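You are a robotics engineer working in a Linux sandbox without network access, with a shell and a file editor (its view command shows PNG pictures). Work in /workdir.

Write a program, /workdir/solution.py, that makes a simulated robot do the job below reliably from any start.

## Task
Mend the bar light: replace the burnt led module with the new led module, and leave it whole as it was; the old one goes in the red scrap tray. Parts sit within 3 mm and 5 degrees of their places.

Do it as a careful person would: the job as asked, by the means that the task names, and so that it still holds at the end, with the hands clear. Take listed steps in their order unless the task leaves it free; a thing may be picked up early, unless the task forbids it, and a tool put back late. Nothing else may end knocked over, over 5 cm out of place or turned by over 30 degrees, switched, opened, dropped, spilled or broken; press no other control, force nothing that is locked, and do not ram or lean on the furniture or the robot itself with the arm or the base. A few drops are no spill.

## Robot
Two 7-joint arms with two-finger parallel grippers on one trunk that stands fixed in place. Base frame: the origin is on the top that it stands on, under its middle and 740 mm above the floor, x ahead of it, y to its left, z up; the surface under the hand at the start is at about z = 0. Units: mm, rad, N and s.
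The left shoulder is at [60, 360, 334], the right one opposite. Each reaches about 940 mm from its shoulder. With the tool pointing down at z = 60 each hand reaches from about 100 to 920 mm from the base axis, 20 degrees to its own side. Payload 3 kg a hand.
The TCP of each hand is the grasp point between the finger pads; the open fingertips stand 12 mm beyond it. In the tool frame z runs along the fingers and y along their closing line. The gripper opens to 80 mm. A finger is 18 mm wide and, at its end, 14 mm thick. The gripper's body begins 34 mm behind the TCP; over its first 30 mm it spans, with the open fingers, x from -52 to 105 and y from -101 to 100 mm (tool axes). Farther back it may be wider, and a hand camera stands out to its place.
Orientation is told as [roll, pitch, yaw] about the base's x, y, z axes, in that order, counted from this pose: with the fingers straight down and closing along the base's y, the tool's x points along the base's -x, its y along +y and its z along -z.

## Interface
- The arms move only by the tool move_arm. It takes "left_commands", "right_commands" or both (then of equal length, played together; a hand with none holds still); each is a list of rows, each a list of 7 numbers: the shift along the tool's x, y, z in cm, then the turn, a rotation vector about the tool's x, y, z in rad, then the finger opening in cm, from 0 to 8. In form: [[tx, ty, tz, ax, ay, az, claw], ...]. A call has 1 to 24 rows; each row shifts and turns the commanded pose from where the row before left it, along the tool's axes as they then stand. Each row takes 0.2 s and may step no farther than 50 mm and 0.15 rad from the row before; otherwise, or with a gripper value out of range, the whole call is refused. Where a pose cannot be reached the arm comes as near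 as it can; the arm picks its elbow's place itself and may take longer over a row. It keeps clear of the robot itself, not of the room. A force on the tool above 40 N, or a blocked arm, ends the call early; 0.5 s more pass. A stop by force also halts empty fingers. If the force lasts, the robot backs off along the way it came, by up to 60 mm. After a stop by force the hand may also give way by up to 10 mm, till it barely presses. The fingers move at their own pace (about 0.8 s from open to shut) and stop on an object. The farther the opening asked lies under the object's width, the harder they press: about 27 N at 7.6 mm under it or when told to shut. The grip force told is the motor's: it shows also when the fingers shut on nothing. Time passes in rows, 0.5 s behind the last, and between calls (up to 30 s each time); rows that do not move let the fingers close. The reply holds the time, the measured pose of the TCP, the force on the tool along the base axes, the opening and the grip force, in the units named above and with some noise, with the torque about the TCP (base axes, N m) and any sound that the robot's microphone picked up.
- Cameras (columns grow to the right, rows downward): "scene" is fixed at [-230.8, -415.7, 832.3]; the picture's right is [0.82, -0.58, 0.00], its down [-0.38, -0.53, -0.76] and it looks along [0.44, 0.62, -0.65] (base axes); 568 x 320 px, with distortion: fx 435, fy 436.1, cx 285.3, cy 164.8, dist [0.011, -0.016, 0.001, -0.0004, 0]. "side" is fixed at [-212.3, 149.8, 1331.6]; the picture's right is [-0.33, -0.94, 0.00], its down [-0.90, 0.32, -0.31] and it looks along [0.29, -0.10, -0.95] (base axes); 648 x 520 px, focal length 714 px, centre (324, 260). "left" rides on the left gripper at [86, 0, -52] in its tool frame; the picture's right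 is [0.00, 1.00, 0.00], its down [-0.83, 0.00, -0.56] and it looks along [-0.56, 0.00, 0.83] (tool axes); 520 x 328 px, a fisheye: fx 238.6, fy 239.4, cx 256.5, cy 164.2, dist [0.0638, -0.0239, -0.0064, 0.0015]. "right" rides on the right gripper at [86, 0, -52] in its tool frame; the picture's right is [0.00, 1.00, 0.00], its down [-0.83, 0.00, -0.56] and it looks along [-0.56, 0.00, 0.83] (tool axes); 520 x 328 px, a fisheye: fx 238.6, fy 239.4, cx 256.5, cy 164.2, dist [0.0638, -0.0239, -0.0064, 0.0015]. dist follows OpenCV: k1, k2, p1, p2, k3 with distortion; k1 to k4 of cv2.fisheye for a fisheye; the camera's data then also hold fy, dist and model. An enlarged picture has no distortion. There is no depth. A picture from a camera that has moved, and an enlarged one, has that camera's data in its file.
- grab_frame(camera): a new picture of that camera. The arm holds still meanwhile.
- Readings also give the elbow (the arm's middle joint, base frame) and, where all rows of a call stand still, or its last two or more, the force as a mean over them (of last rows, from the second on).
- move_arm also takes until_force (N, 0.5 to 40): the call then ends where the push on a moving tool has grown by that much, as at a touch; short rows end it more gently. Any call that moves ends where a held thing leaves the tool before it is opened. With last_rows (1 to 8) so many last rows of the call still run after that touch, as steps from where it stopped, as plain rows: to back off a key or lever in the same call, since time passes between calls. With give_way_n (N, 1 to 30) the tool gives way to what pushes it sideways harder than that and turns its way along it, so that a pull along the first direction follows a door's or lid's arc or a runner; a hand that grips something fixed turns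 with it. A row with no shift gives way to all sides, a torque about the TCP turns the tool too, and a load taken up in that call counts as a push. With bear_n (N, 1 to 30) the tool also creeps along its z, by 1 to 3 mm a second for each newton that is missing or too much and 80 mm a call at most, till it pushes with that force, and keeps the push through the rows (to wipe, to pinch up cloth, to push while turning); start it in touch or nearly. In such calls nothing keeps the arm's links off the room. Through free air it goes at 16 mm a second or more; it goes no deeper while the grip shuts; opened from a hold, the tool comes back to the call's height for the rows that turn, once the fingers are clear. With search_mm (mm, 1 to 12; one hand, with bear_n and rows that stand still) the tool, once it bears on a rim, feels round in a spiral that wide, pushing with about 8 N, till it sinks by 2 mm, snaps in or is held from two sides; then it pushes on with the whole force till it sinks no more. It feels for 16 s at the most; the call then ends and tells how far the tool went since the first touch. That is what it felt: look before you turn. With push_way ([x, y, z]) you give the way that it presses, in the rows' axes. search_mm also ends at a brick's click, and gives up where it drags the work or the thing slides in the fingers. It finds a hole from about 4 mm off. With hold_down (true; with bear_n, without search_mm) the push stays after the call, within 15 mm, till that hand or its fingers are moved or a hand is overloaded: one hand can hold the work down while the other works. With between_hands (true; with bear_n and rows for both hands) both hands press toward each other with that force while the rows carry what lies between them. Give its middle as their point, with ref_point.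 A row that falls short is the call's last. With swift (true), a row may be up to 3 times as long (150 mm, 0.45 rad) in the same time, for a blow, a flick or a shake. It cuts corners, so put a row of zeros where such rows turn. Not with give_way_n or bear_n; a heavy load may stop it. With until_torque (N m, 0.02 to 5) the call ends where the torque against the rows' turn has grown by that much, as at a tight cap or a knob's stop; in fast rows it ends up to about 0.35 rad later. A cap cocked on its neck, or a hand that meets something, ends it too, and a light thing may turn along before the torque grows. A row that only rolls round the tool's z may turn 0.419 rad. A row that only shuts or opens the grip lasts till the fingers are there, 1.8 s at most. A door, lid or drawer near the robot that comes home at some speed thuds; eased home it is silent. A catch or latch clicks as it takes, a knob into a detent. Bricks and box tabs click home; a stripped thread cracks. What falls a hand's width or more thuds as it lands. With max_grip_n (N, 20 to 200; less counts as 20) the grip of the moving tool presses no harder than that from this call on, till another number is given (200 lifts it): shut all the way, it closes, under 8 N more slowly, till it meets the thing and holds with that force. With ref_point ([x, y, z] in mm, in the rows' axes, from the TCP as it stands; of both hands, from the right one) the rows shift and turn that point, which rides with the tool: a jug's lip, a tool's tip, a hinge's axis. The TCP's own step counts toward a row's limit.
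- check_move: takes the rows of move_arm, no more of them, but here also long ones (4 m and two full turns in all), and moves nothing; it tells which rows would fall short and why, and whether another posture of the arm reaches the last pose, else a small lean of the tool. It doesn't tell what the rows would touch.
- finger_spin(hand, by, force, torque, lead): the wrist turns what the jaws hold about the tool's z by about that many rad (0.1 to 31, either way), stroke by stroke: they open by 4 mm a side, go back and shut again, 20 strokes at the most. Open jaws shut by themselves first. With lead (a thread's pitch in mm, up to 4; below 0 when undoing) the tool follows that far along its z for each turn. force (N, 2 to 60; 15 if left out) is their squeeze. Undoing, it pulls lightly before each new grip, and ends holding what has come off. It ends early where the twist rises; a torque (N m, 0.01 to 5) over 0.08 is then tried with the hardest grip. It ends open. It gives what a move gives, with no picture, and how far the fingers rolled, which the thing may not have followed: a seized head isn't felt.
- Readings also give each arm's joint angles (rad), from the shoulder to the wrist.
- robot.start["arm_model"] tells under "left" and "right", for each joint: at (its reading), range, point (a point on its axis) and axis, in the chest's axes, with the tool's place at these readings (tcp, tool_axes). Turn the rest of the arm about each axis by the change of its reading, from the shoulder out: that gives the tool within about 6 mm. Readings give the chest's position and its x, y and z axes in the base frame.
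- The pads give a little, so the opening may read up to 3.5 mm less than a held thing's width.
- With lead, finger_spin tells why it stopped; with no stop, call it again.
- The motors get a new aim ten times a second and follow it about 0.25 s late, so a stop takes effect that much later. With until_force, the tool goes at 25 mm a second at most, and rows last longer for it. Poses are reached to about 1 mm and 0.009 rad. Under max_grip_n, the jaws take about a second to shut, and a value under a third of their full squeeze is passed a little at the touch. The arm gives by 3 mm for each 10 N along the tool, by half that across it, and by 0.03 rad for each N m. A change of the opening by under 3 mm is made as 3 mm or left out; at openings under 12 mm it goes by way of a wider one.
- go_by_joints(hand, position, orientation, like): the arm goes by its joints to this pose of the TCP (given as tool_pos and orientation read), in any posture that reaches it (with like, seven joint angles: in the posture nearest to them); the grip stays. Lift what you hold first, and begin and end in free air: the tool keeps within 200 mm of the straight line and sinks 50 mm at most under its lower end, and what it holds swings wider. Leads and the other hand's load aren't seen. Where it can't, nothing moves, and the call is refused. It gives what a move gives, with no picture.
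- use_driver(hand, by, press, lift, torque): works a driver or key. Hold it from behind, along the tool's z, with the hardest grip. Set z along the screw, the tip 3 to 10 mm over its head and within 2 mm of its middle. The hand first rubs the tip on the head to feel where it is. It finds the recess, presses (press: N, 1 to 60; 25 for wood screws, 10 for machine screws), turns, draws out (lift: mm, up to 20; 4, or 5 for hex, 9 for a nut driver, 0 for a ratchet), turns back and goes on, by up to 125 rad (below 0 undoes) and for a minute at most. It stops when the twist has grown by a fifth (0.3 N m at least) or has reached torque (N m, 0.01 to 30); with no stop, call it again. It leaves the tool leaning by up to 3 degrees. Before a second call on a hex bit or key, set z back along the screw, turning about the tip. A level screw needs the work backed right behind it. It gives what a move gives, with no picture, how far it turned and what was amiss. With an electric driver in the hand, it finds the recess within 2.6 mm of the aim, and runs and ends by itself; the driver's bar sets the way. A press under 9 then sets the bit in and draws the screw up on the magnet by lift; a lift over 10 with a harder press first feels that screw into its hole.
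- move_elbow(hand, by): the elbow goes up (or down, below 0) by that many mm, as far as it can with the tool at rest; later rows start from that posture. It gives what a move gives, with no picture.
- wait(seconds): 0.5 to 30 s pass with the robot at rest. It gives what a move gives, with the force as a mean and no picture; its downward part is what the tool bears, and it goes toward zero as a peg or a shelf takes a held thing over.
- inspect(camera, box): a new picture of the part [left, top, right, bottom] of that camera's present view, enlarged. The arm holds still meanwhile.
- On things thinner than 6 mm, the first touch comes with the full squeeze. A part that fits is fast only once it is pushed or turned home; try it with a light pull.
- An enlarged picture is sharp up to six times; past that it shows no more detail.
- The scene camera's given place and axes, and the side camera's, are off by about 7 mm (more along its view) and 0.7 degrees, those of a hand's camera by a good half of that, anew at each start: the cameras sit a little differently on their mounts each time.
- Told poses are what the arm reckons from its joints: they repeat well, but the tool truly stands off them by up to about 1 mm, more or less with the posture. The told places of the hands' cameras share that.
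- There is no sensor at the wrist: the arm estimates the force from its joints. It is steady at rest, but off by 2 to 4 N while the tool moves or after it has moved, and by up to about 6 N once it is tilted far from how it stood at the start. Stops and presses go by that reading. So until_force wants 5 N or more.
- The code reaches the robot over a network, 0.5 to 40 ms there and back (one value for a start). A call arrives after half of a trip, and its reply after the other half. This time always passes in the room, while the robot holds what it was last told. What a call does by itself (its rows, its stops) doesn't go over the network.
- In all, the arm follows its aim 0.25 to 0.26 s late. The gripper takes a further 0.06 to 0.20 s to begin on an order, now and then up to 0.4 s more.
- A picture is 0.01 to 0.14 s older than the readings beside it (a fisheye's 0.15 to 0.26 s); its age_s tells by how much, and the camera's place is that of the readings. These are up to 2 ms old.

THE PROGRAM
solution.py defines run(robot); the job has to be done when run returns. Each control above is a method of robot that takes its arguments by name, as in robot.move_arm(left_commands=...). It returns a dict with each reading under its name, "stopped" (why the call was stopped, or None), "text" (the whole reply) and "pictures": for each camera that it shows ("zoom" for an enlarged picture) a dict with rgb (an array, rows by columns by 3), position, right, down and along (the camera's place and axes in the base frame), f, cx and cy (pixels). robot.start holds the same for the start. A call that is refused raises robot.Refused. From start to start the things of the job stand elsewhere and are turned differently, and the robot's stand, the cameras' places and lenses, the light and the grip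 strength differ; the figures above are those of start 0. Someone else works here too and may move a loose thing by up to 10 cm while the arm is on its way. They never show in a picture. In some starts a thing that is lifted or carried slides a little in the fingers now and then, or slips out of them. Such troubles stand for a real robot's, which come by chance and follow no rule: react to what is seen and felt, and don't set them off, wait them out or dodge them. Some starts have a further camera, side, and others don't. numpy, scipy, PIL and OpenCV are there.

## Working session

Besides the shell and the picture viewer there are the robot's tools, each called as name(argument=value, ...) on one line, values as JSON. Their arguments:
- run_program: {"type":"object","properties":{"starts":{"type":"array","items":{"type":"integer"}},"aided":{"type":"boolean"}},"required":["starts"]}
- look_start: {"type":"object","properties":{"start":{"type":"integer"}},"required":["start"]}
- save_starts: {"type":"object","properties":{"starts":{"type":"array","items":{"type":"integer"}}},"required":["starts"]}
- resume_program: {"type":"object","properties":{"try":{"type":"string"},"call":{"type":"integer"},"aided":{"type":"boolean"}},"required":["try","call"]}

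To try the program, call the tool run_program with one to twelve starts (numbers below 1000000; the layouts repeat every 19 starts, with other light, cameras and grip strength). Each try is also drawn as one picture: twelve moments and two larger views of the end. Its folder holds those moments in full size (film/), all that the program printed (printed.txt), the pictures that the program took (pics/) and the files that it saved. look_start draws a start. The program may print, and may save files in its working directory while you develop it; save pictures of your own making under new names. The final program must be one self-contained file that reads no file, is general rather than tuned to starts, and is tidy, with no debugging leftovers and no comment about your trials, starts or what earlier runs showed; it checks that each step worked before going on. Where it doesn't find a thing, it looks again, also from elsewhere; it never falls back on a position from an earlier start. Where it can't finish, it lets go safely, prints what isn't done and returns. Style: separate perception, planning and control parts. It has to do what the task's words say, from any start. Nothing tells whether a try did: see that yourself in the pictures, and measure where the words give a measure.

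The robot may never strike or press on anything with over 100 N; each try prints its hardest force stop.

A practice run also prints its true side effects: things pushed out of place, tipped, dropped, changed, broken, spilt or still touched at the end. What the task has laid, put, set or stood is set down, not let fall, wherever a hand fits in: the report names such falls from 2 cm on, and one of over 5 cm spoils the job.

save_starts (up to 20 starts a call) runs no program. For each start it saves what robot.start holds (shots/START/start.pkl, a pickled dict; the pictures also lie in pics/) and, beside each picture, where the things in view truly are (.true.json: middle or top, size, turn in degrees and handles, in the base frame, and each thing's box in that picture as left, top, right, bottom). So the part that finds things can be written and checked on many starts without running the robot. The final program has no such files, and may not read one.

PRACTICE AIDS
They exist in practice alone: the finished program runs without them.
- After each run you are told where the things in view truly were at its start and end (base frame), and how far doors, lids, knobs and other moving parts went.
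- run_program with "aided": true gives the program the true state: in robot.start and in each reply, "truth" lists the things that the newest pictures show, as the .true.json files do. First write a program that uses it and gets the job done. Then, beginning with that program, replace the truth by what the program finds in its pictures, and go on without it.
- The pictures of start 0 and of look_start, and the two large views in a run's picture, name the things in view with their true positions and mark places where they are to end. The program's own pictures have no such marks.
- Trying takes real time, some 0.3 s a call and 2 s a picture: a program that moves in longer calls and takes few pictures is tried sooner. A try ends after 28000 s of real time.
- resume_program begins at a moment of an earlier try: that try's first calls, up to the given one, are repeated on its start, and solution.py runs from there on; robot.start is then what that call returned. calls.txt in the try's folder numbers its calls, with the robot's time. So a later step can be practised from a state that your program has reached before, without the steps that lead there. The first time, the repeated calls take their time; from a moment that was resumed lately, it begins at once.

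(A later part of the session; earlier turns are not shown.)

View /workdir/runs/034_start62/film/11_370s.png

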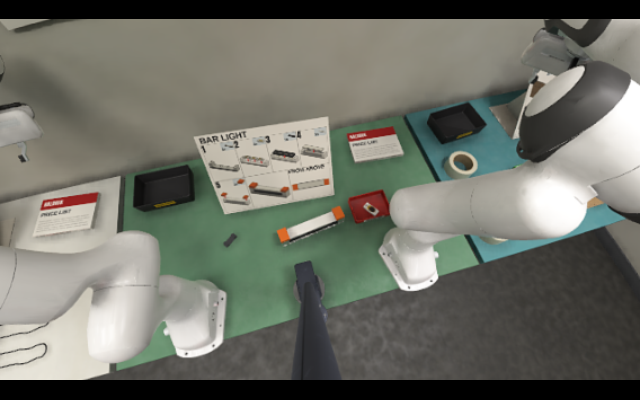

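```bash
cd /workdir && ls && wc -l src/*.py
```

```text
build.sh
e1.py
explib.py
fake.py
fk.sh
lg.sh
maps
mm.py
montage.py
pics
pp.sh
rel.py
runs
shots
solution.py
src
src_bak3
src_bak4
src_bak5
src_bak6
start0
tools_list.py
v
vt.py
   196 src/a_model.py
   603 src/b_vision.py
   599 src/c_plan.py
   188 src/d_control.py
    80 src/dev.py
   478 src/e_task.py
    74 src/stub_vision.py
    25 src/x_drop.py
    15 src/x_hand.py
    25 src/x_map.py
    32 src/x_park.py
  2315 total
```

```bash
cd /workdir && cat src/a_model.py && cat src/d_control.py
```

```text
"""Mend the bar light: swap its burnt LED module for the new one.

The end clips and the cover (glare frame with the diffuser in it) are set
aside, the burnt module goes into the scrap tray, the new one onto the free
pins, and the light is closed again.  Units: mm, rad, N.
"""
import heapq
import math
import re
from collections import Counter
from contextlib import suppress
from dataclasses import dataclass, replace
from itertools import chain, islice

import cv2
import numpy as np
from scipy.optimize import least_squares
from scipy.spatial.transform import Rotation


class Trouble(Exception):
    """A step did not work; the caller may try it again."""


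class Unreachable(Trouble):
    """The arm has no clear way to where it should go."""


class Slipped(Trouble):
    """The held part has left the fingers."""


class Missed(Trouble):
    """The held part did not go down into its place."""


class Bumped(Trouble):
    """The arm was stopped by something on its way."""


# ======================================================================
# Geometry and the parts' dimensions
# ======================================================================

FINGERS_DOWN = np.diag([-1.0, 1.0, -1.0, 1.0])


def wrap(angle, period=2 * math.pi):
    return (angle + period / 2) % period - period / 2


def frame_at(x=0.0, y=0.0, z=0.0, yaw=0.0, pitch=0.0, roll=0.0):
    pose = np.eye(4)
    pose[:3, :3] = Rotation.from_euler("xyz", [roll, pitch, yaw]).as_matrix()
    pose[:3, 3] = x, y, z
    return pose


def inverse(pose):
    return np.linalg.inv(pose)


def apply(pose, points):
    return np.asarray(points, float) @ pose[:3, :3].T + pose[:3, 3]


def yaw_of(pose):
    return math.atan2(-pose[0, 1], pose[1, 1])


def tool_frame(stance):
    """A stance is the tool's (x, y, z, yaw, pitch)."""
    return frame_at(*stance) @ FINGERS_DOWN


def stance_of(tool):
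    upright = tool @ FINGERS_DOWN
    yaw = yaw_of(upright)
    pitch = math.atan2(-upright[2, 0], upright[2, 2])
    return np.array([*tool[:3, 3], yaw, pitch])


def raised(stance, by):
    return stance + np.array([0.0, 0.0, by, 0.0, 0.0])


def drift(pose, other):
    """How far two poses are apart, counting a turn as the way of a point 60 mm out."""
    return np.linalg.norm(pose[:3, 3] - other[:3, 3]) + 60 * abs(wrap(yaw_of(pose) - yaw_of(other)))


@dataclass(frozen=True)
class Shape:
    """A box whose frame lies in the middle of its underside, x along its length."""
    name: str
    length: float
    width: float
    height: float
    grip_height: float = 0.0


HOUSING = Shape("housing", 238, 44, 52, 45.0)
CLIP = Shape("end clip", 32, 44, 15, 14.0)
COVER = Shape("cover", 186, 44, 28, 15.0)
FRAME = Shape("glare frame", 186, 44, 18, 15.0)
DIFFUSER = Shape("diffuser", 186, 38, 16, 19.5)
MODULE = Shape("led module", 56, 26, 10, 14.0)
TRAY = Shape("scrap tray", 140, 100, 30)
LEAFLET = Shape("leaflet", 420, 193, 265)

BED_TOP = 16.0          # the housing's floor, which carries modules and frame
BLOCK_TOP = 44.0        # its two end blocks, which carry the clips
BLOCK_INNER = 95.0
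BLOCK_LENGTH = 24.0
PEG_X = 107.0
CLIP_X = 103.0
SLOT_PITCH = 60.0
DIFFUSER_RISE = 12.0    # the diffuser's underside over the frame's
REST_TOP = 12.0         # the block on which the new module waits
TRAY_FLOOR = 4.0
TRAY_TAPER = 2.0
LEAFLET_LEAN = 0.505    # the sheet's run per unit of height


@dataclass(eq=False)
class Thing:
    """What is known of one thing on the bench."""
    shape: Shape
    pose: np.ndarray = None
    seat: np.ndarray = None     # its place in the housing's frame
    seated: bool = False
    latched: bool = False       # a clip that has snapped onto its peg
    carried: bool = False
    lost: bool = False          # the pose only tells where it was last
    label: str = ""


def clip_seat(end):
    """A clip's own x points outward, since its hole is off its middle."""
    return frame_at(end * CLIP_X, 0, BLOCK_TOP, 0 if end > 0 else math.pi)


def module_seat(slot):
    return frame_at(slot * SLOT_PITCH, 0, BED_TOP)


class Bench:
    """The things of the job."""

    def __init__(self):
        self.housing = Thing(HOUSING, label="bar light")
        self.clips = [Thing(CLIP, seat=clip_seat(end), seated=True, latched=True, label="end clip")
                      for end in (1, -1)]
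        self.cover = Thing(COVER, seat=frame_at(z=BED_TOP), seated=True, label="cover")
        self.burnt = Thing(MODULE, seated=True, label="burnt module")
        self.spare = Thing(MODULE, label="new module")
        self.rest = Thing(Shape("module rest", 52, 20, REST_TOP))
        self.tray = Thing(TRAY, label="scrap tray")
        self.leaflet = Thing(LEAFLET, label="leaflet")

    @property
    def parts(self):
        return [*self.clips, self.cover, self.burnt, self.spare]

    @property
    def loose(self):
        """The things that may be moved each by itself."""
        return [self.housing, self.tray] + [part for part in self.parts if not part.seated and not part.carried]

    def move(self, thing, pose):
        """Seated parts go with the housing, and the rest is under the new module if that lies so high."""
        thing.pose, thing.lost = pose, False
        for part in self.parts if thing is self.housing else ():
            if part.seated and part.seat is not None:
                part.pose = pose @ part.seat
        if thing is self.spare and pose[2, 3] == REST_TOP:
            self.rest.pose = pose @ frame_at(z=-REST_TOP)

    def over_tray(self, pose):
        if self.tray.pose is None:
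            return False
        x, y, _ = apply(inverse(self.tray.pose), pose[:3, 3])
        return abs(x) < TRAY.length / 2 - 10 and abs(y) < TRAY.width / 2 - 10

    def in_tray(self, part):
        return not part.seated and not part.carried and self.over_tray(part.pose) and part.pose[2, 3] < TRAY_FLOOR + 8

    def on_light(self, part):
        """Whether the part is in its seat or lies anyhow on the housing."""
        if part.seated:
            return True
        x, y, z = apply(inverse(self.housing.pose), part.pose[:3, 3])
        return abs(x) < HOUSING.length / 2 + 10 and abs(y) < HOUSING.width / 2 + 10 and z > 6

    def fixed(self, part):
        return part.seated and (part.latched or part.shape is not CLIP)


# ======================================================================
# Control
# ======================================================================

MAX_ROWS = 24
FREE_STEP = 40.0        # mm a row with empty fingers
CARRY_STEP = 25.0
TURN_STEP = 0.14
LONG_WAY = 400.0
GENTLE_GRIP = 20
FULL_GRIP = 200


class Arm:
    """One arm: keeps track of the commanded pose and turns stances into rows."""

    def __init__(self, robot, name):
        self.robot, self.name = robot, name
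        self.side = 1 if name == "left" else -1
        self.shoulder = np.array(robot.start["arm_model"][name]["point"][0][:2], float)
        self.sounds = ""
        self.held = None        # the Thing in the fingers
        self.grasp = None
        self.in_hand = None     # its pose in the tool's frame
        self.held_width = None
        self._read(robot.start)
        self.claw = min(80.0, self.opening)
        self.aim = self.tool.copy()
        self.stance = stance_of(self.tool)

    def _read(self, reply):
        roll, pitch, yaw = reply[self.name + "_orientation"]
        self.tool = frame_at(*reply[self.name + "_tool_pos"], yaw, pitch, roll) @ FINGERS_DOWN
        self.opening = reply[self.name + "_opening"]
        self.joints = reply[self.name + "_joint angles"]
        self.stop = reply["stopped"] or ""
        self.sounds += " ".join(line for line in reply["text"].splitlines() if line.startswith("heard"))

    def _rows(self, stances):
        rows, last = [], self.aim
        for stance in stances:
            pose = tool_frame(stance)
            step = inverse(last) @ pose
            turn = Rotation.from_matrix(step[:3, :3]).as_rotvec()
            rows.append([*(step[:3, 3] / 10).tolist(), *turn.tolist(), self.claw / 10])
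            last = pose
        return rows

    def _pieces(self, path, step, turn_step):
        stances, last = [], self.stance
        for goal in path:
            change = goal - last
            count = max(1, math.ceil(np.linalg.norm(change[:3]) / step),
                        math.ceil(np.linalg.norm(change[3:]) / turn_step))
            stances += [last + change * (i + 1) / count for i in range(count)]
            last = goal
        return stances

    def _take_measured_pose(self):
        stance = stance_of(self.tool)
        stance[3] = self.stance[3] + wrap(stance[3] - self.stance[3])
        self.aim, self.stance = self.tool.copy(), stance

    def _send(self, stances, **options):
        """Plays the stances; tells whether the arm got through them."""
        reply = self.robot.move_arm(**{self.name + "_commands": self._rows(stances)}, **options)
        self._read(reply)
        first, last = self.stance, stances[-1]
        if reply["stopped"] is None and "out of reach" not in reply["text"]:
            self.aim, self.stance = tool_frame(last), last
            return True
        if np.allclose(first[[0, 1, 3, 4]], last[[0, 1, 3, 4]]) and "out of reach" not in reply["text"]:
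            self.stance = raised(last, self.tool[2, 3] - last[2])
            self.aim = tool_frame(self.stance)
        else:
            turned = np.array([first[3]] + [s[3] for s in stances])
            nearest = np.argmin(abs(wrap(turned - stance_of(self.tool)[3])))
            self.stance = np.array([*first[:3], turned[nearest], 0.0])
            self._take_measured_pose()
        return False

    def _check_hold(self):
        """A part that has slipped out is lost from there, and the fingers let go of whatever they caught."""
        if self.held is not None and ("left the tool" in self.stop or self.opening < self.held_width - 4):
            part = self.held
            part.pose, part.lost = self.tool @ self.in_hand, True
            self.release()
            raise Slipped(f"the {part.label} slipped out of the fingers")

    def _trim_aim(self):
        """In free air the measured pose corrects what is believed to be commanded; small errors are mostly friction."""
        error = inverse(self.aim) @ self.tool
        trim = np.eye(4)
        trim[:3, :3] = Rotation.from_rotvec(0.2 * Rotation.from_matrix(error[:3, :3]).as_rotvec()).as_matrix()
        trim[:3, 3] = error[:3, 3] * (1 - 0.8 / max(1.0, np.linalg.norm(error[:3, 3])))
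        self.aim = self.aim @ trim

    def refused_stances(self, path):
        """Asks the robot about a path; gives the stances on it that it would not get to."""
        coarseness = 1.0
        while len(stances := self._pieces(path, 40 * coarseness, 0.3 * coarseness)) > MAX_ROWS:
            coarseness *= 1.3
            if coarseness > 8:
                return [path[len(path) // 2]]
        try:
            text = self.robot.check_move(**{self.name + "_commands": self._rows(stances)})["text"]
        except self.robot.Refused:
            return [path[len(path) // 2]]
        short = re.search(r"would fall short: row (\d+)", text)
        if short is None:
            return []
        return [stances[int(short[1]) - 1]] + stances[-1:] * ("no clear posture" in text)

    @property
    def contorted(self):
        """With the upper arm turned over, the arm can't reach across the mat."""
        return abs(self.joints[2]) > 1.8

    def take_posture(self, joints):
        """Swings the elbow round while the tool ends where it is; keeps the old posture if it can't."""
        x, y, z, yaw, pitch = self.stance.tolist()
        try:
            self._read(self.robot.go_by_joints(hand=self.name, position=[x, y, z],
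                                               orientation=[0.0, pitch, wrap(yaw)], like=joints))
        except self.robot.Refused:
            return
        self.aim = tool_frame(self.stance)

    def follow(self, path, step=None, settle=0, free=True):
        """Goes along the stances of a path; a long one has a halt before its end, to take up the drift."""
        step = step or (CARRY_STEP if self.held else FREE_STEP)
        stances = self._pieces(path, step, TURN_STEP)
        halt = len(stances) - 4 if math.dist(self.stance[:3], path[-1][:3]) > LONG_WAY else 0
        for leg in (stances[:halt], stances[halt:] + stances[-1:] * settle):
            for start in range(0, len(leg), MAX_ROWS):
                arrived = self._send(leg[start:start + MAX_ROWS])
                self._check_hold()
                if not arrived:
                    raise (Bumped if self.stop else Unreachable)(f"the {self.name} arm was stopped on its way")
            if leg and free:
                self._trim_aim()

    def lower(self, height, force, step=2.0):
        """Sinks to that height or until it bears on something; tells whether it touched."""
        stances = self._pieces([raised(self.stance, height - self.stance[2])], step, TURN_STEP)
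        for start in range(0, len(stances), MAX_ROWS):
            arrived = self._send(stances[start:start + MAX_ROWS], until_force=force)
            self._check_hold()
            if not arrived:
                return True
        return False

    def true_up(self):
        """Corrects the tool's height if it has stopped off its stance."""
        if abs(self.tool[2, 3] - self.stance[2]) > 1.1:
            self._trim_aim()
            self._send([self.stance] * 2)

    def feel_in(self, force, radius):
        """Bears the held part straight down and feels round till it sinks."""
        rows = {self.name + "_commands": [[0.0] * 6 + [self.claw / 10]] * 2}
        self._read(self.robot.move_arm(**rows, bear_n=force, search_mm=radius, push_way=(-self.tool[2, :3]).tolist()))
        self._take_measured_pose()
        self._check_hold()

    def set_claw(self, opening, **options):
        self.claw = opening
        self._send([self.stance] * 2, **options)

    def close(self):
        """Meets the part gently, then holds it with the full grip."""
        self.set_claw(0.0, max_grip_n=GENTLE_GRIP)
        self.set_claw(0.0, max_grip_n=FULL_GRIP)

    def hold(self, part, grasp):
        self.held, self.grasp, self.in_hand, self.held_width = part, grasp, grasp.in_hand, self.opening
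        part.seated, part.carried = False, True

    def release(self):
        self.held.carried = False
        self.held = self.in_hand = None
        self.set_claw(self.grasp.opening)

    def heard(self):
        sounds, self.sounds = self.sounds, ""
        return sounds
```

```bash
cd /workdir && cat src/e_task.py
```

```text
# ======================================================================
# The job
# ======================================================================

SAFE_HEIGHT = 400.0
CLEAR_HEIGHT = 110.0    # the hand and its load pass over all the things of the job
PARKED_JOINTS = [0.0, -0.5, -0.9, 2.2, -0.4, 1.3, 0.1]
GUARD_FORCE = 10.0
SNAP_FORCE = 30.0
GRIP_TOLERANCE = 1.8    # lower down the fingertips would also catch what the part lies on
SEAT_TOLERANCE = 3.0    # a part that misses its pins or peg stays 6 mm high or more
GROUND_TOLERANCE = 9.0
DISPLACED = 8.0
REGRIPS = (4.0, -1.5, 5.5, 3.0)
SEARCH_RADIUS = 4.0
PLACING_TRIES = 5
MAX_STEPS = 40
MAX_BUMPS = 4


class Job:

    def __init__(self, robot):
        self.arms = [Arm(robot, "right"), Arm(robot, "left")]
        self.bench = Bench()
        mat = Mat(self.bench)
        self.eyes = Eyes(robot, self.bench, mat)
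        self.planner = Planner(self.bench, mat, self.arms)
        self.working = None
        self.surveyed = False
        self.dragged = np.zeros(2)
        self.comfort = 4.0      # the least reach to spare at the light's seats

    # ---- getting about

    def go(self, arm, goal, then=(), settle=0):
        path = self.planner.route(arm, goal, then)
        if path is None:
            raise Unreachable(f"the {arm.name} arm finds no way to {np.round(goal[:3])}")
        arm.follow(path, settle=settle)

    def rise(self, arm):
        if arm.stance[2] < CLEAR_HEIGHT:
            with suppress(Unreachable):
                self.go(arm, raised(arm.stance, CLEAR_HEIGHT - arm.stance[2]))

    def park(self, arm):
        """Out to the side, with the shoulder turned so that it leaves the other arm most room."""
        self.go(arm, np.array([300, arm.side * 760, SAFE_HEIGHT, arm.side * 0.8, 0]))
        if abs(arm.joints[0] - PARKED_JOINTS[0]) > 0.3 or arm.contorted:
            arm.take_posture(PARKED_JOINTS)

    def engage(self, arm):
        """Only one arm is over the mat at a time."""
        if self.working is not arm:
            self.park(self.working)
        self.working = arm

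    def views_from(self, arm, stances):
        """Pictures from those of the stances that the arm gets to."""
        for stance in stances:
            try:
                self.go(arm, stance, settle=2)
            except Unreachable:
                continue
            yield self.eyes.look(arm)

    # ---- finding things

    def survey(self):
        """Finds the things of the job, and how each camera sits on its hand."""
        bench, seen = self.bench, []
        if self.working is None:
            for arm in self.arms:
                arm.follow([raised(arm.stance, SAFE_HEIGHT - arm.stance[2])])
            self.working = self.arms[-1]
        for arm in self.arms:
            self.engage(arm)
            views = list(self.views_from(arm, self.planner.survey_stances(arm)[:2]))
            for thing in (bench.leaflet, bench.housing):
                if not (views and self.eyes.locate(thing, views)) and thing.pose is None:
                    self.hunt(thing)
            seen = views + self.calibrate(arm) + seen
        self.eyes.locate(bench.leaflet, seen)
        for thing in (bench.tray, bench.spare):
            if not self.eyes.locate_among(thing, seen):
                self.hunt(thing)
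        self.surveyed = True

    def calibrate(self, arm):
        for _ in range(3):
            self.engage(arm)
            views = list(self.views_from(arm, self.planner.calibration_stances(arm)))
            if views and self.eyes.calibrate(arm, views):
                return views
            self.hunt(self.bench.housing)
        raise Trouble(f"the {arm.name} camera could not be calibrated")

    def hunt(self, thing):
        """Looks for a thing: first round its last place, then over the whole mat, with either arm."""
        first, thing.lost = self.working, True
        self.rise(first)
        for arm in [first] if first.held else sorted(self.arms, key=lambda arm: arm is not first):
            self.engage(arm)
            stances = self.planner.survey_stances(arm)
            if thing.pose is not None:
                stances = self.planner.lookouts(arm, thing.pose[:3, 3], 170, 3) + stances
            for view in self.views_from(arm, stances):
                if self.eyes.locate(thing, [view]):
                    if thing in self.bench.parts:
                        self.tell_height(arm, thing, view)
                    return
        raise Trouble(f"the {thing.label} was not found")

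    def tell_height(self, arm, part, view):
        """A second view from another side shows what the part lies on."""
        for second in islice(self.views_from(arm, self.planner.lookouts(arm, part.pose[:3, 3], 130, 2)[::-1]), 1):
            self.eyes.locate(part, [view, second])

    def sight(self, thing, views):
        """Adds one view to the other till a thing is well measured; it must be where it was believed to be."""
        believed, showing = thing.pose, []
        for view in views:
            fit = self.eyes.locate(thing, showing + [view])
            if fit:
                showing.append(view)
                if fit.doubt[:2].max() < 0.5 or drift(believed, thing.pose) > DISPLACED:
                    break
        if not showing:
            self.hunt(thing)
        if not showing or drift(believed, thing.pose) > DISPLACED:
            raise Trouble(f"the {thing.label} was not where it had been")

    def find_burnt(self):
        bench = self.bench
        for arm in sorted(self.arms, key=lambda arm: arm is not self.working):
            self.engage(arm)
            for view in self.views_from(arm, self.planner.lookouts(arm, bench.housing.pose[:3, 3], 130, 4)):
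                slot = self.eyes.burnt_slot(view) if self.eyes.locate(bench.housing, [view]) else None
                if slot is not None:
                    bench.burnt.seat = bench.spare.seat = module_seat(slot)
                    bench.move(bench.housing, bench.housing.pose)
                    return
        bench.housing.lost = True
        raise Trouble("the burnt module was not made out")

    def listen(self, arm):
        """The clip at the fingers snaps as it latches, and pops as it comes free."""
        clip = min(self.bench.clips, key=lambda clip: (not clip.carried) * math.dist(clip.pose[:3, 3], arm.tool[:3, 3]))
        for sound in re.findall("snap|pop", arm.heard()):
            clip.latched = sound == "snap"

    # ---- taking a part

    def grip(self, arm, part, grasp):
        """Closes the fingers on the part, by a last look from just above it; gives their stance."""
        self.engage(arm)
        if arm.contorted:
            self.park(arm)
        if abs(arm.claw - grasp.opening) > 1:
            arm.set_claw(grasp.opening)
        target = self.planner.stance_for(arm, part.pose, grasp.in_hand)
        self.go(arm, raised(target, grasp.hover), then=[target], settle=2)
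        self.sight(self.bench.housing if part.seated else part, [self.eyes.look(arm)])
        target = self.planner.stance_for(arm, part.pose, grasp.in_hand)
        arm.follow([raised(target, grasp.hover - 4)], settle=1)
        if not arm.lower(target[2], GUARD_FORCE):
            arm.true_up()
        if abs(arm.tool[2, 3] - target[2]) < GRIP_TOLERANCE:
            arm.close()
            self.listen(arm)
            if abs(arm.opening - grasp.span + 1) < 3:
                return target
        self.back_off(arm, grasp)
        self.planner.failures[arm, grasp] += 1
        (self.bench.housing if part.seated else part).lost = True
        raise Trouble(f"the fingers did not get hold of the {part.label}")

    def back_off(self, arm, grasp):
        if arm.claw != grasp.opening:
            arm.set_claw(grasp.opening)
        arm.follow([raised(arm.stance, grasp.hover)], step=7, settle=2)
        self.listen(arm)

    def regrip(self, arm, grasp, stance):
        arm.set_claw(grasp.opening)
        arm.follow([stance], step=2, settle=1, free=False)
        arm.close()
        self.listen(arm)

    def twist(self, arm, clip):
        start = arm.stance
        for turn in (0.02, 0.035):
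            if clip.latched:
                arm.follow([start + [0, 0, 0.5, turn, 0], start + [0, 0, 1.0, -turn, 0], raised(start, 1.5)],
                           settle=1, free=False)
                self.listen(arm)

    def unlatch(self, arm, clip, grasp, target):
        """A straight pull would lift the whole light; a slight twist frees the clip, at one height of grip or another."""
        self.twist(arm, clip)
        if not clip.latched:
            return
        for height in REGRIPS:
            self.regrip(arm, grasp, raised(target, height))
            self.twist(arm, clip)
            if not clip.latched:
                return self.regrip(arm, grasp, target)
        self.back_off(arm, grasp)
        self.planner.failures[arm, grasp] += 1
        raise Trouble("the end clip does not come off")

    def pick(self, arm, part, grasp):
        target = self.grip(arm, part, grasp)
        was_latched = part.latched
        if was_latched:
            self.unlatch(arm, part, grasp, target)
        arm.hold(part, grasp)
        arm.follow([raised(target, 14)], step=3.5, free=False)
        arm.follow([raised(target, self.planner.hover_for(arm, target))], step=10, settle=2)
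        view = self.eyes.look(arm)
        self.eyes.measure_hold(arm, view)
        if was_latched and self.eyes.misses_light(view):
            self.put_back(arm, target)
            raise Trouble("the light did not stay where it stood as the clip was lifted")

    def put_back(self, arm, stance):
        part, grasp = arm.held, arm.grasp
        arm.lower(stance[2], GUARD_FORCE)
        arm.release()
        part.seated = self.bench.housing.lost = True
        self.planner.failures[arm, grasp] += 1
        self.back_off(arm, grasp)

    def make_room(self):
        """Slides the light a little if it stands too near the robot for the hands to get at all of it."""
        housing = self.bench.housing
        shift = self.planner.better_shift(self.comfort, self.dragged)
        for arm, handle, grasp in () if shift is None else self.planner.drags(shift):
            try:
                target = self.grip(arm, handle, grasp)
            except Unreachable:
                continue
            try:
                arm.follow([target + shift], step=3.0, free=False)
            finally:
                self.dragged += (arm.stance - target)[:2]
                self.bench.move(housing, frame_at(*(arm.stance - target)[:2]) @ housing.pose)
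                self.back_off(arm, grasp)
            return self.sight(housing, [self.eyes.look(arm)])

    # ---- setting a part down

    def approach(self, arm, goal, pose):
        """Brings the held part over its goal, by a last look at both; gives the goal's pose as now seen."""
        planner, part = self.planner, arm.held
        anchor = {SEAT: self.bench.housing, SCRAP: self.bench.tray}.get(goal.kind)
        target = planner.stance_for(arm, pose, arm.in_hand)
        stances = planner.peeks(arm, target) if goal.kind == SEAT else [raised(target, planner.hover_for(arm, target))]
        measured = []

        def views():
            for view in self.views_from(arm, stances):
                measured.append(self.eyes.measure_hold(arm, view))
                yield view
            if not measured:
                raise Unreachable(f"the {arm.name} arm does not reach the place for the {part.label}")

        if anchor is None:
            next(views())
            return pose
        offset = inverse(anchor.pose) @ pose
        self.sight(anchor, views())
        if goal.kind == SEAT and not any(measured):
            raise Trouble(f"it is not seen how the {part.label} sits in the fingers")
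        return anchor.pose @ offset

    def set_down(self, arm, target, seating):
        """Lowers the held part; if it catches on the way into its seat, the hand feels for the way in."""
        self.go(arm, raised(target, self.planner.hover_for(arm, target)), then=[target], settle=1)
        highest = target[2] + (SEAT_TOLERANCE if seating else GROUND_TOLERANCE)
        arm.lower(target[2] + (-0.5 if seating else 0.7), GUARD_FORCE)
        if seating and arm.stance[2] > highest:
            arm.lower(target[2] - 0.5, GUARD_FORCE)
        if seating and arm.stance[2] > highest:
            arm.feel_in(GUARD_FORCE, SEARCH_RADIUS)
        if arm.stance[2] > highest:
            arm.follow([raised(arm.stance, 20)], step=5)
            raise Missed(f"the {arm.held.label} came to rest too high")

    def latch(self, arm, height):
        """Presses the held clip home; since the arm gives, it aims below the seat."""
        clip, target = arm.held, raised(arm.stance, height - arm.stance[2])
        for depth in (5.0, 7.0, 9.0, 11.0):
            stopped = not clip.latched and arm.lower(target[2] - depth, SNAP_FORCE, step=1.0)
            self.listen(arm)
            if stopped or clip.latched:
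                break
        arm.follow([raised(target, -1.0)], step=2, free=False)
        self.listen(arm)
        if not clip.latched:
            arm.follow([raised(target, HOVER)], step=4)
            raise Trouble("the end clip did not snap in")

    def place(self, arm, goal):
        planner, part, grasp = self.planner, arm.held, arm.grasp
        places = planner.places(arm, part, goal, grasp, arm.in_hand, arm.stance)
        if not places:
            return False
        pose = places[0][1]
        try:
            pose = self.approach(arm, goal, pose)
            target = planner.stance_for(arm, pose, arm.in_hand)
            self.set_down(arm, target, goal.kind == SEAT)
        except Trouble as trouble:
            if arm.held and (isinstance(trouble, Unreachable) or goal.kind == ASIDE):
                planner.refusals[arm].append(planner.stance_for(arm, pose, arm.in_hand))
            raise
        if goal.kind == SEAT and part.shape is CLIP:
            self.latch(arm, target[2])
        arm.release()
        part.pose, part.seated = pose, goal.kind == SEAT
        self.back_off(arm, grasp)
        self.confirm(arm, part)
        return True

    def confirm(self, arm, part):
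        """Sees that the part lies where it was put; if not, it counts as lost."""
        bench = self.bench
        if not part.seated:
            part.lost = not self.eyes.locate(part, [self.eyes.look(arm)])
        elif not self.seen_in_seat(arm, part):
            part.seated, part.lost, bench.housing.lost = part.latched, not part.latched, True
            raise Trouble(f"the {part.label} is not seen in its seat")

    def seen_in_seat(self, arm, part):
        lookouts = self.planner.lookouts(arm, part.pose[:3, 3], 130, 2)
        return any(self.eyes.locate(self.bench.housing, [view]) and self.eyes.in_seat(part, [view])
                   for view in chain([self.eyes.look(arm)], self.views_from(arm, lookouts)))

    def deliver(self, arm, goal):
        """Tries the goal several times; tells whether the part got there."""
        misses = 0
        for _ in range(PLACING_TRIES):
            try:
                return self.place(arm, goal)
            except Trouble as trouble:
                if arm.held is None or isinstance(trouble, Bumped):
                    raise
                print("Once more:", trouble)
                misses += isinstance(trouble, Missed)
            if misses == 2 and goal.kind == SEAT and arm.held.shape is CLIP:
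                arm.in_hand = arm.in_hand @ frame_at(yaw=math.pi)     # its hidden hole must be at its other end
                misses = 0
        return False

    def put_away(self, arm):
        """Frees the hand of a part that did not get to its goal."""
        part = arm.held
        self.planner.failures[arm, arm.grasp] += 1
        if not self.deliver(arm, Goal(ASIDE)):
            self.planner.forget_refusals()
            raise Trouble(f"there is no place to put the {part.label} down")
        part.lost = True

    # ---- the order of the work

    def next_move(self):
        """The part to be moved next and its goal, or None when all is done."""
        bench = self.bench
        in_the_way = [] if bench.cover.seated and bench.spare.seated else bench.clips + [bench.cover] * (not bench.spare.seated)
        for part in in_the_way:
            if bench.on_light(part):
                return part, Goal(ASIDE)
        if bench.burnt.seat is None:
            self.find_burnt()
        if not bench.in_tray(bench.burnt):
            return bench.burnt, Goal(SCRAP)
        for part in (bench.spare, bench.cover, *bench.clips):
            if not bench.fixed(part):
                return part, Goal(SEAT)
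        return None

    def transfer(self, part, goal):
        """Moves the part to its goal, or at least on its way; tells whether there was a way to try."""
        tried = False
        for arm, grasp, stage in self.planner.transfers(part, goal, self.working):
            tried = True
            try:
                self.pick(arm, part, grasp)
            except Unreachable:
                if arm.held is None:
                    self.planner.refusals[arm].append(self.planner.stance_for(arm, part.pose, grasp.in_hand))
                    continue
            if self.deliver(arm, stage) and stage is goal:
                self.planner.forget_refusals()
            break
        return tried

    def clear_the_way(self, part):
        """With no way to move the part, the arms start afresh, its nearest neighbour goes and it is looked at anew."""
        self.park(self.working)
        self.planner.forget_refusals()
        self.planner.daring = min(WORK_GAP - 1, self.planner.daring + 1.5)
        self.comfort += 6.0
        part.lost = not part.seated
        for neighbour in self.planner.neighbours(part):
            if self.transfer(neighbour, Goal(ASIDE)):
                break
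        raise Trouble(f"neither arm could move the {part.label}")

    def step(self):
        """Does the next thing that is to be done; tells whether the job is finished."""
        if not self.surveyed:
            self.survey()
        if self.working.held:
            self.put_away(self.working)
        for thing in self.bench.loose:
            if thing.lost:
                self.hunt(thing)
        move = self.next_move()
        if move is not None:
            self.make_room()
            if all(clip.seated for clip in self.bench.clips) and not self.bench.spare.seated:
                self.planner.keep_ground_for_cover()
            if not self.transfer(*move):
                self.clear_the_way(move[0])
        return move is None

    def mend(self):
        bumps = 0
        for _ in range(MAX_STEPS):
            try:
                if bumps == MAX_BUMPS or self.step():
                    return
            except Bumped as trouble:
                print("Setback:", trouble)
                bumps += 1
                for thing in self.bench.loose:
                    thing.lost = thing.pose is not None
            except Trouble as trouble:
                print("Setback:", trouble)

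    def leave(self):
        """Sets down whatever is still held and takes the hand away."""
        arm = self.working
        if arm is None:
            return
        with suppress(Trouble):
            if arm.held:
                self.put_away(arm)
        with suppress(Trouble):
            if arm.held:
                arm.lower(arm.grasp.shape.grip_height, GUARD_FORCE)
                arm.release()
        with suppress(Trouble):
            self.rise(arm)
            self.planner.forget_refusals()
            self.park(arm)

    def left_undone(self):
        bench = self.bench
        undone = [] if bench.in_tray(bench.burnt) else ["the burnt module is not in the scrap tray"]
        return undone + [f"the {part.label} is not fitted" for part in (bench.spare, bench.cover, *bench.clips)
                         if not bench.fixed(part)]


def run(robot):
    job = Job(robot)
    try:
        job.mend()
        job.leave()
    except robot.Refused as refusal:
        print("The robot refused a call:", refusal)
    undone = job.left_undone()
    print("Not done: " + "; ".join(undone) if undone else "The bar light is mended.")
```

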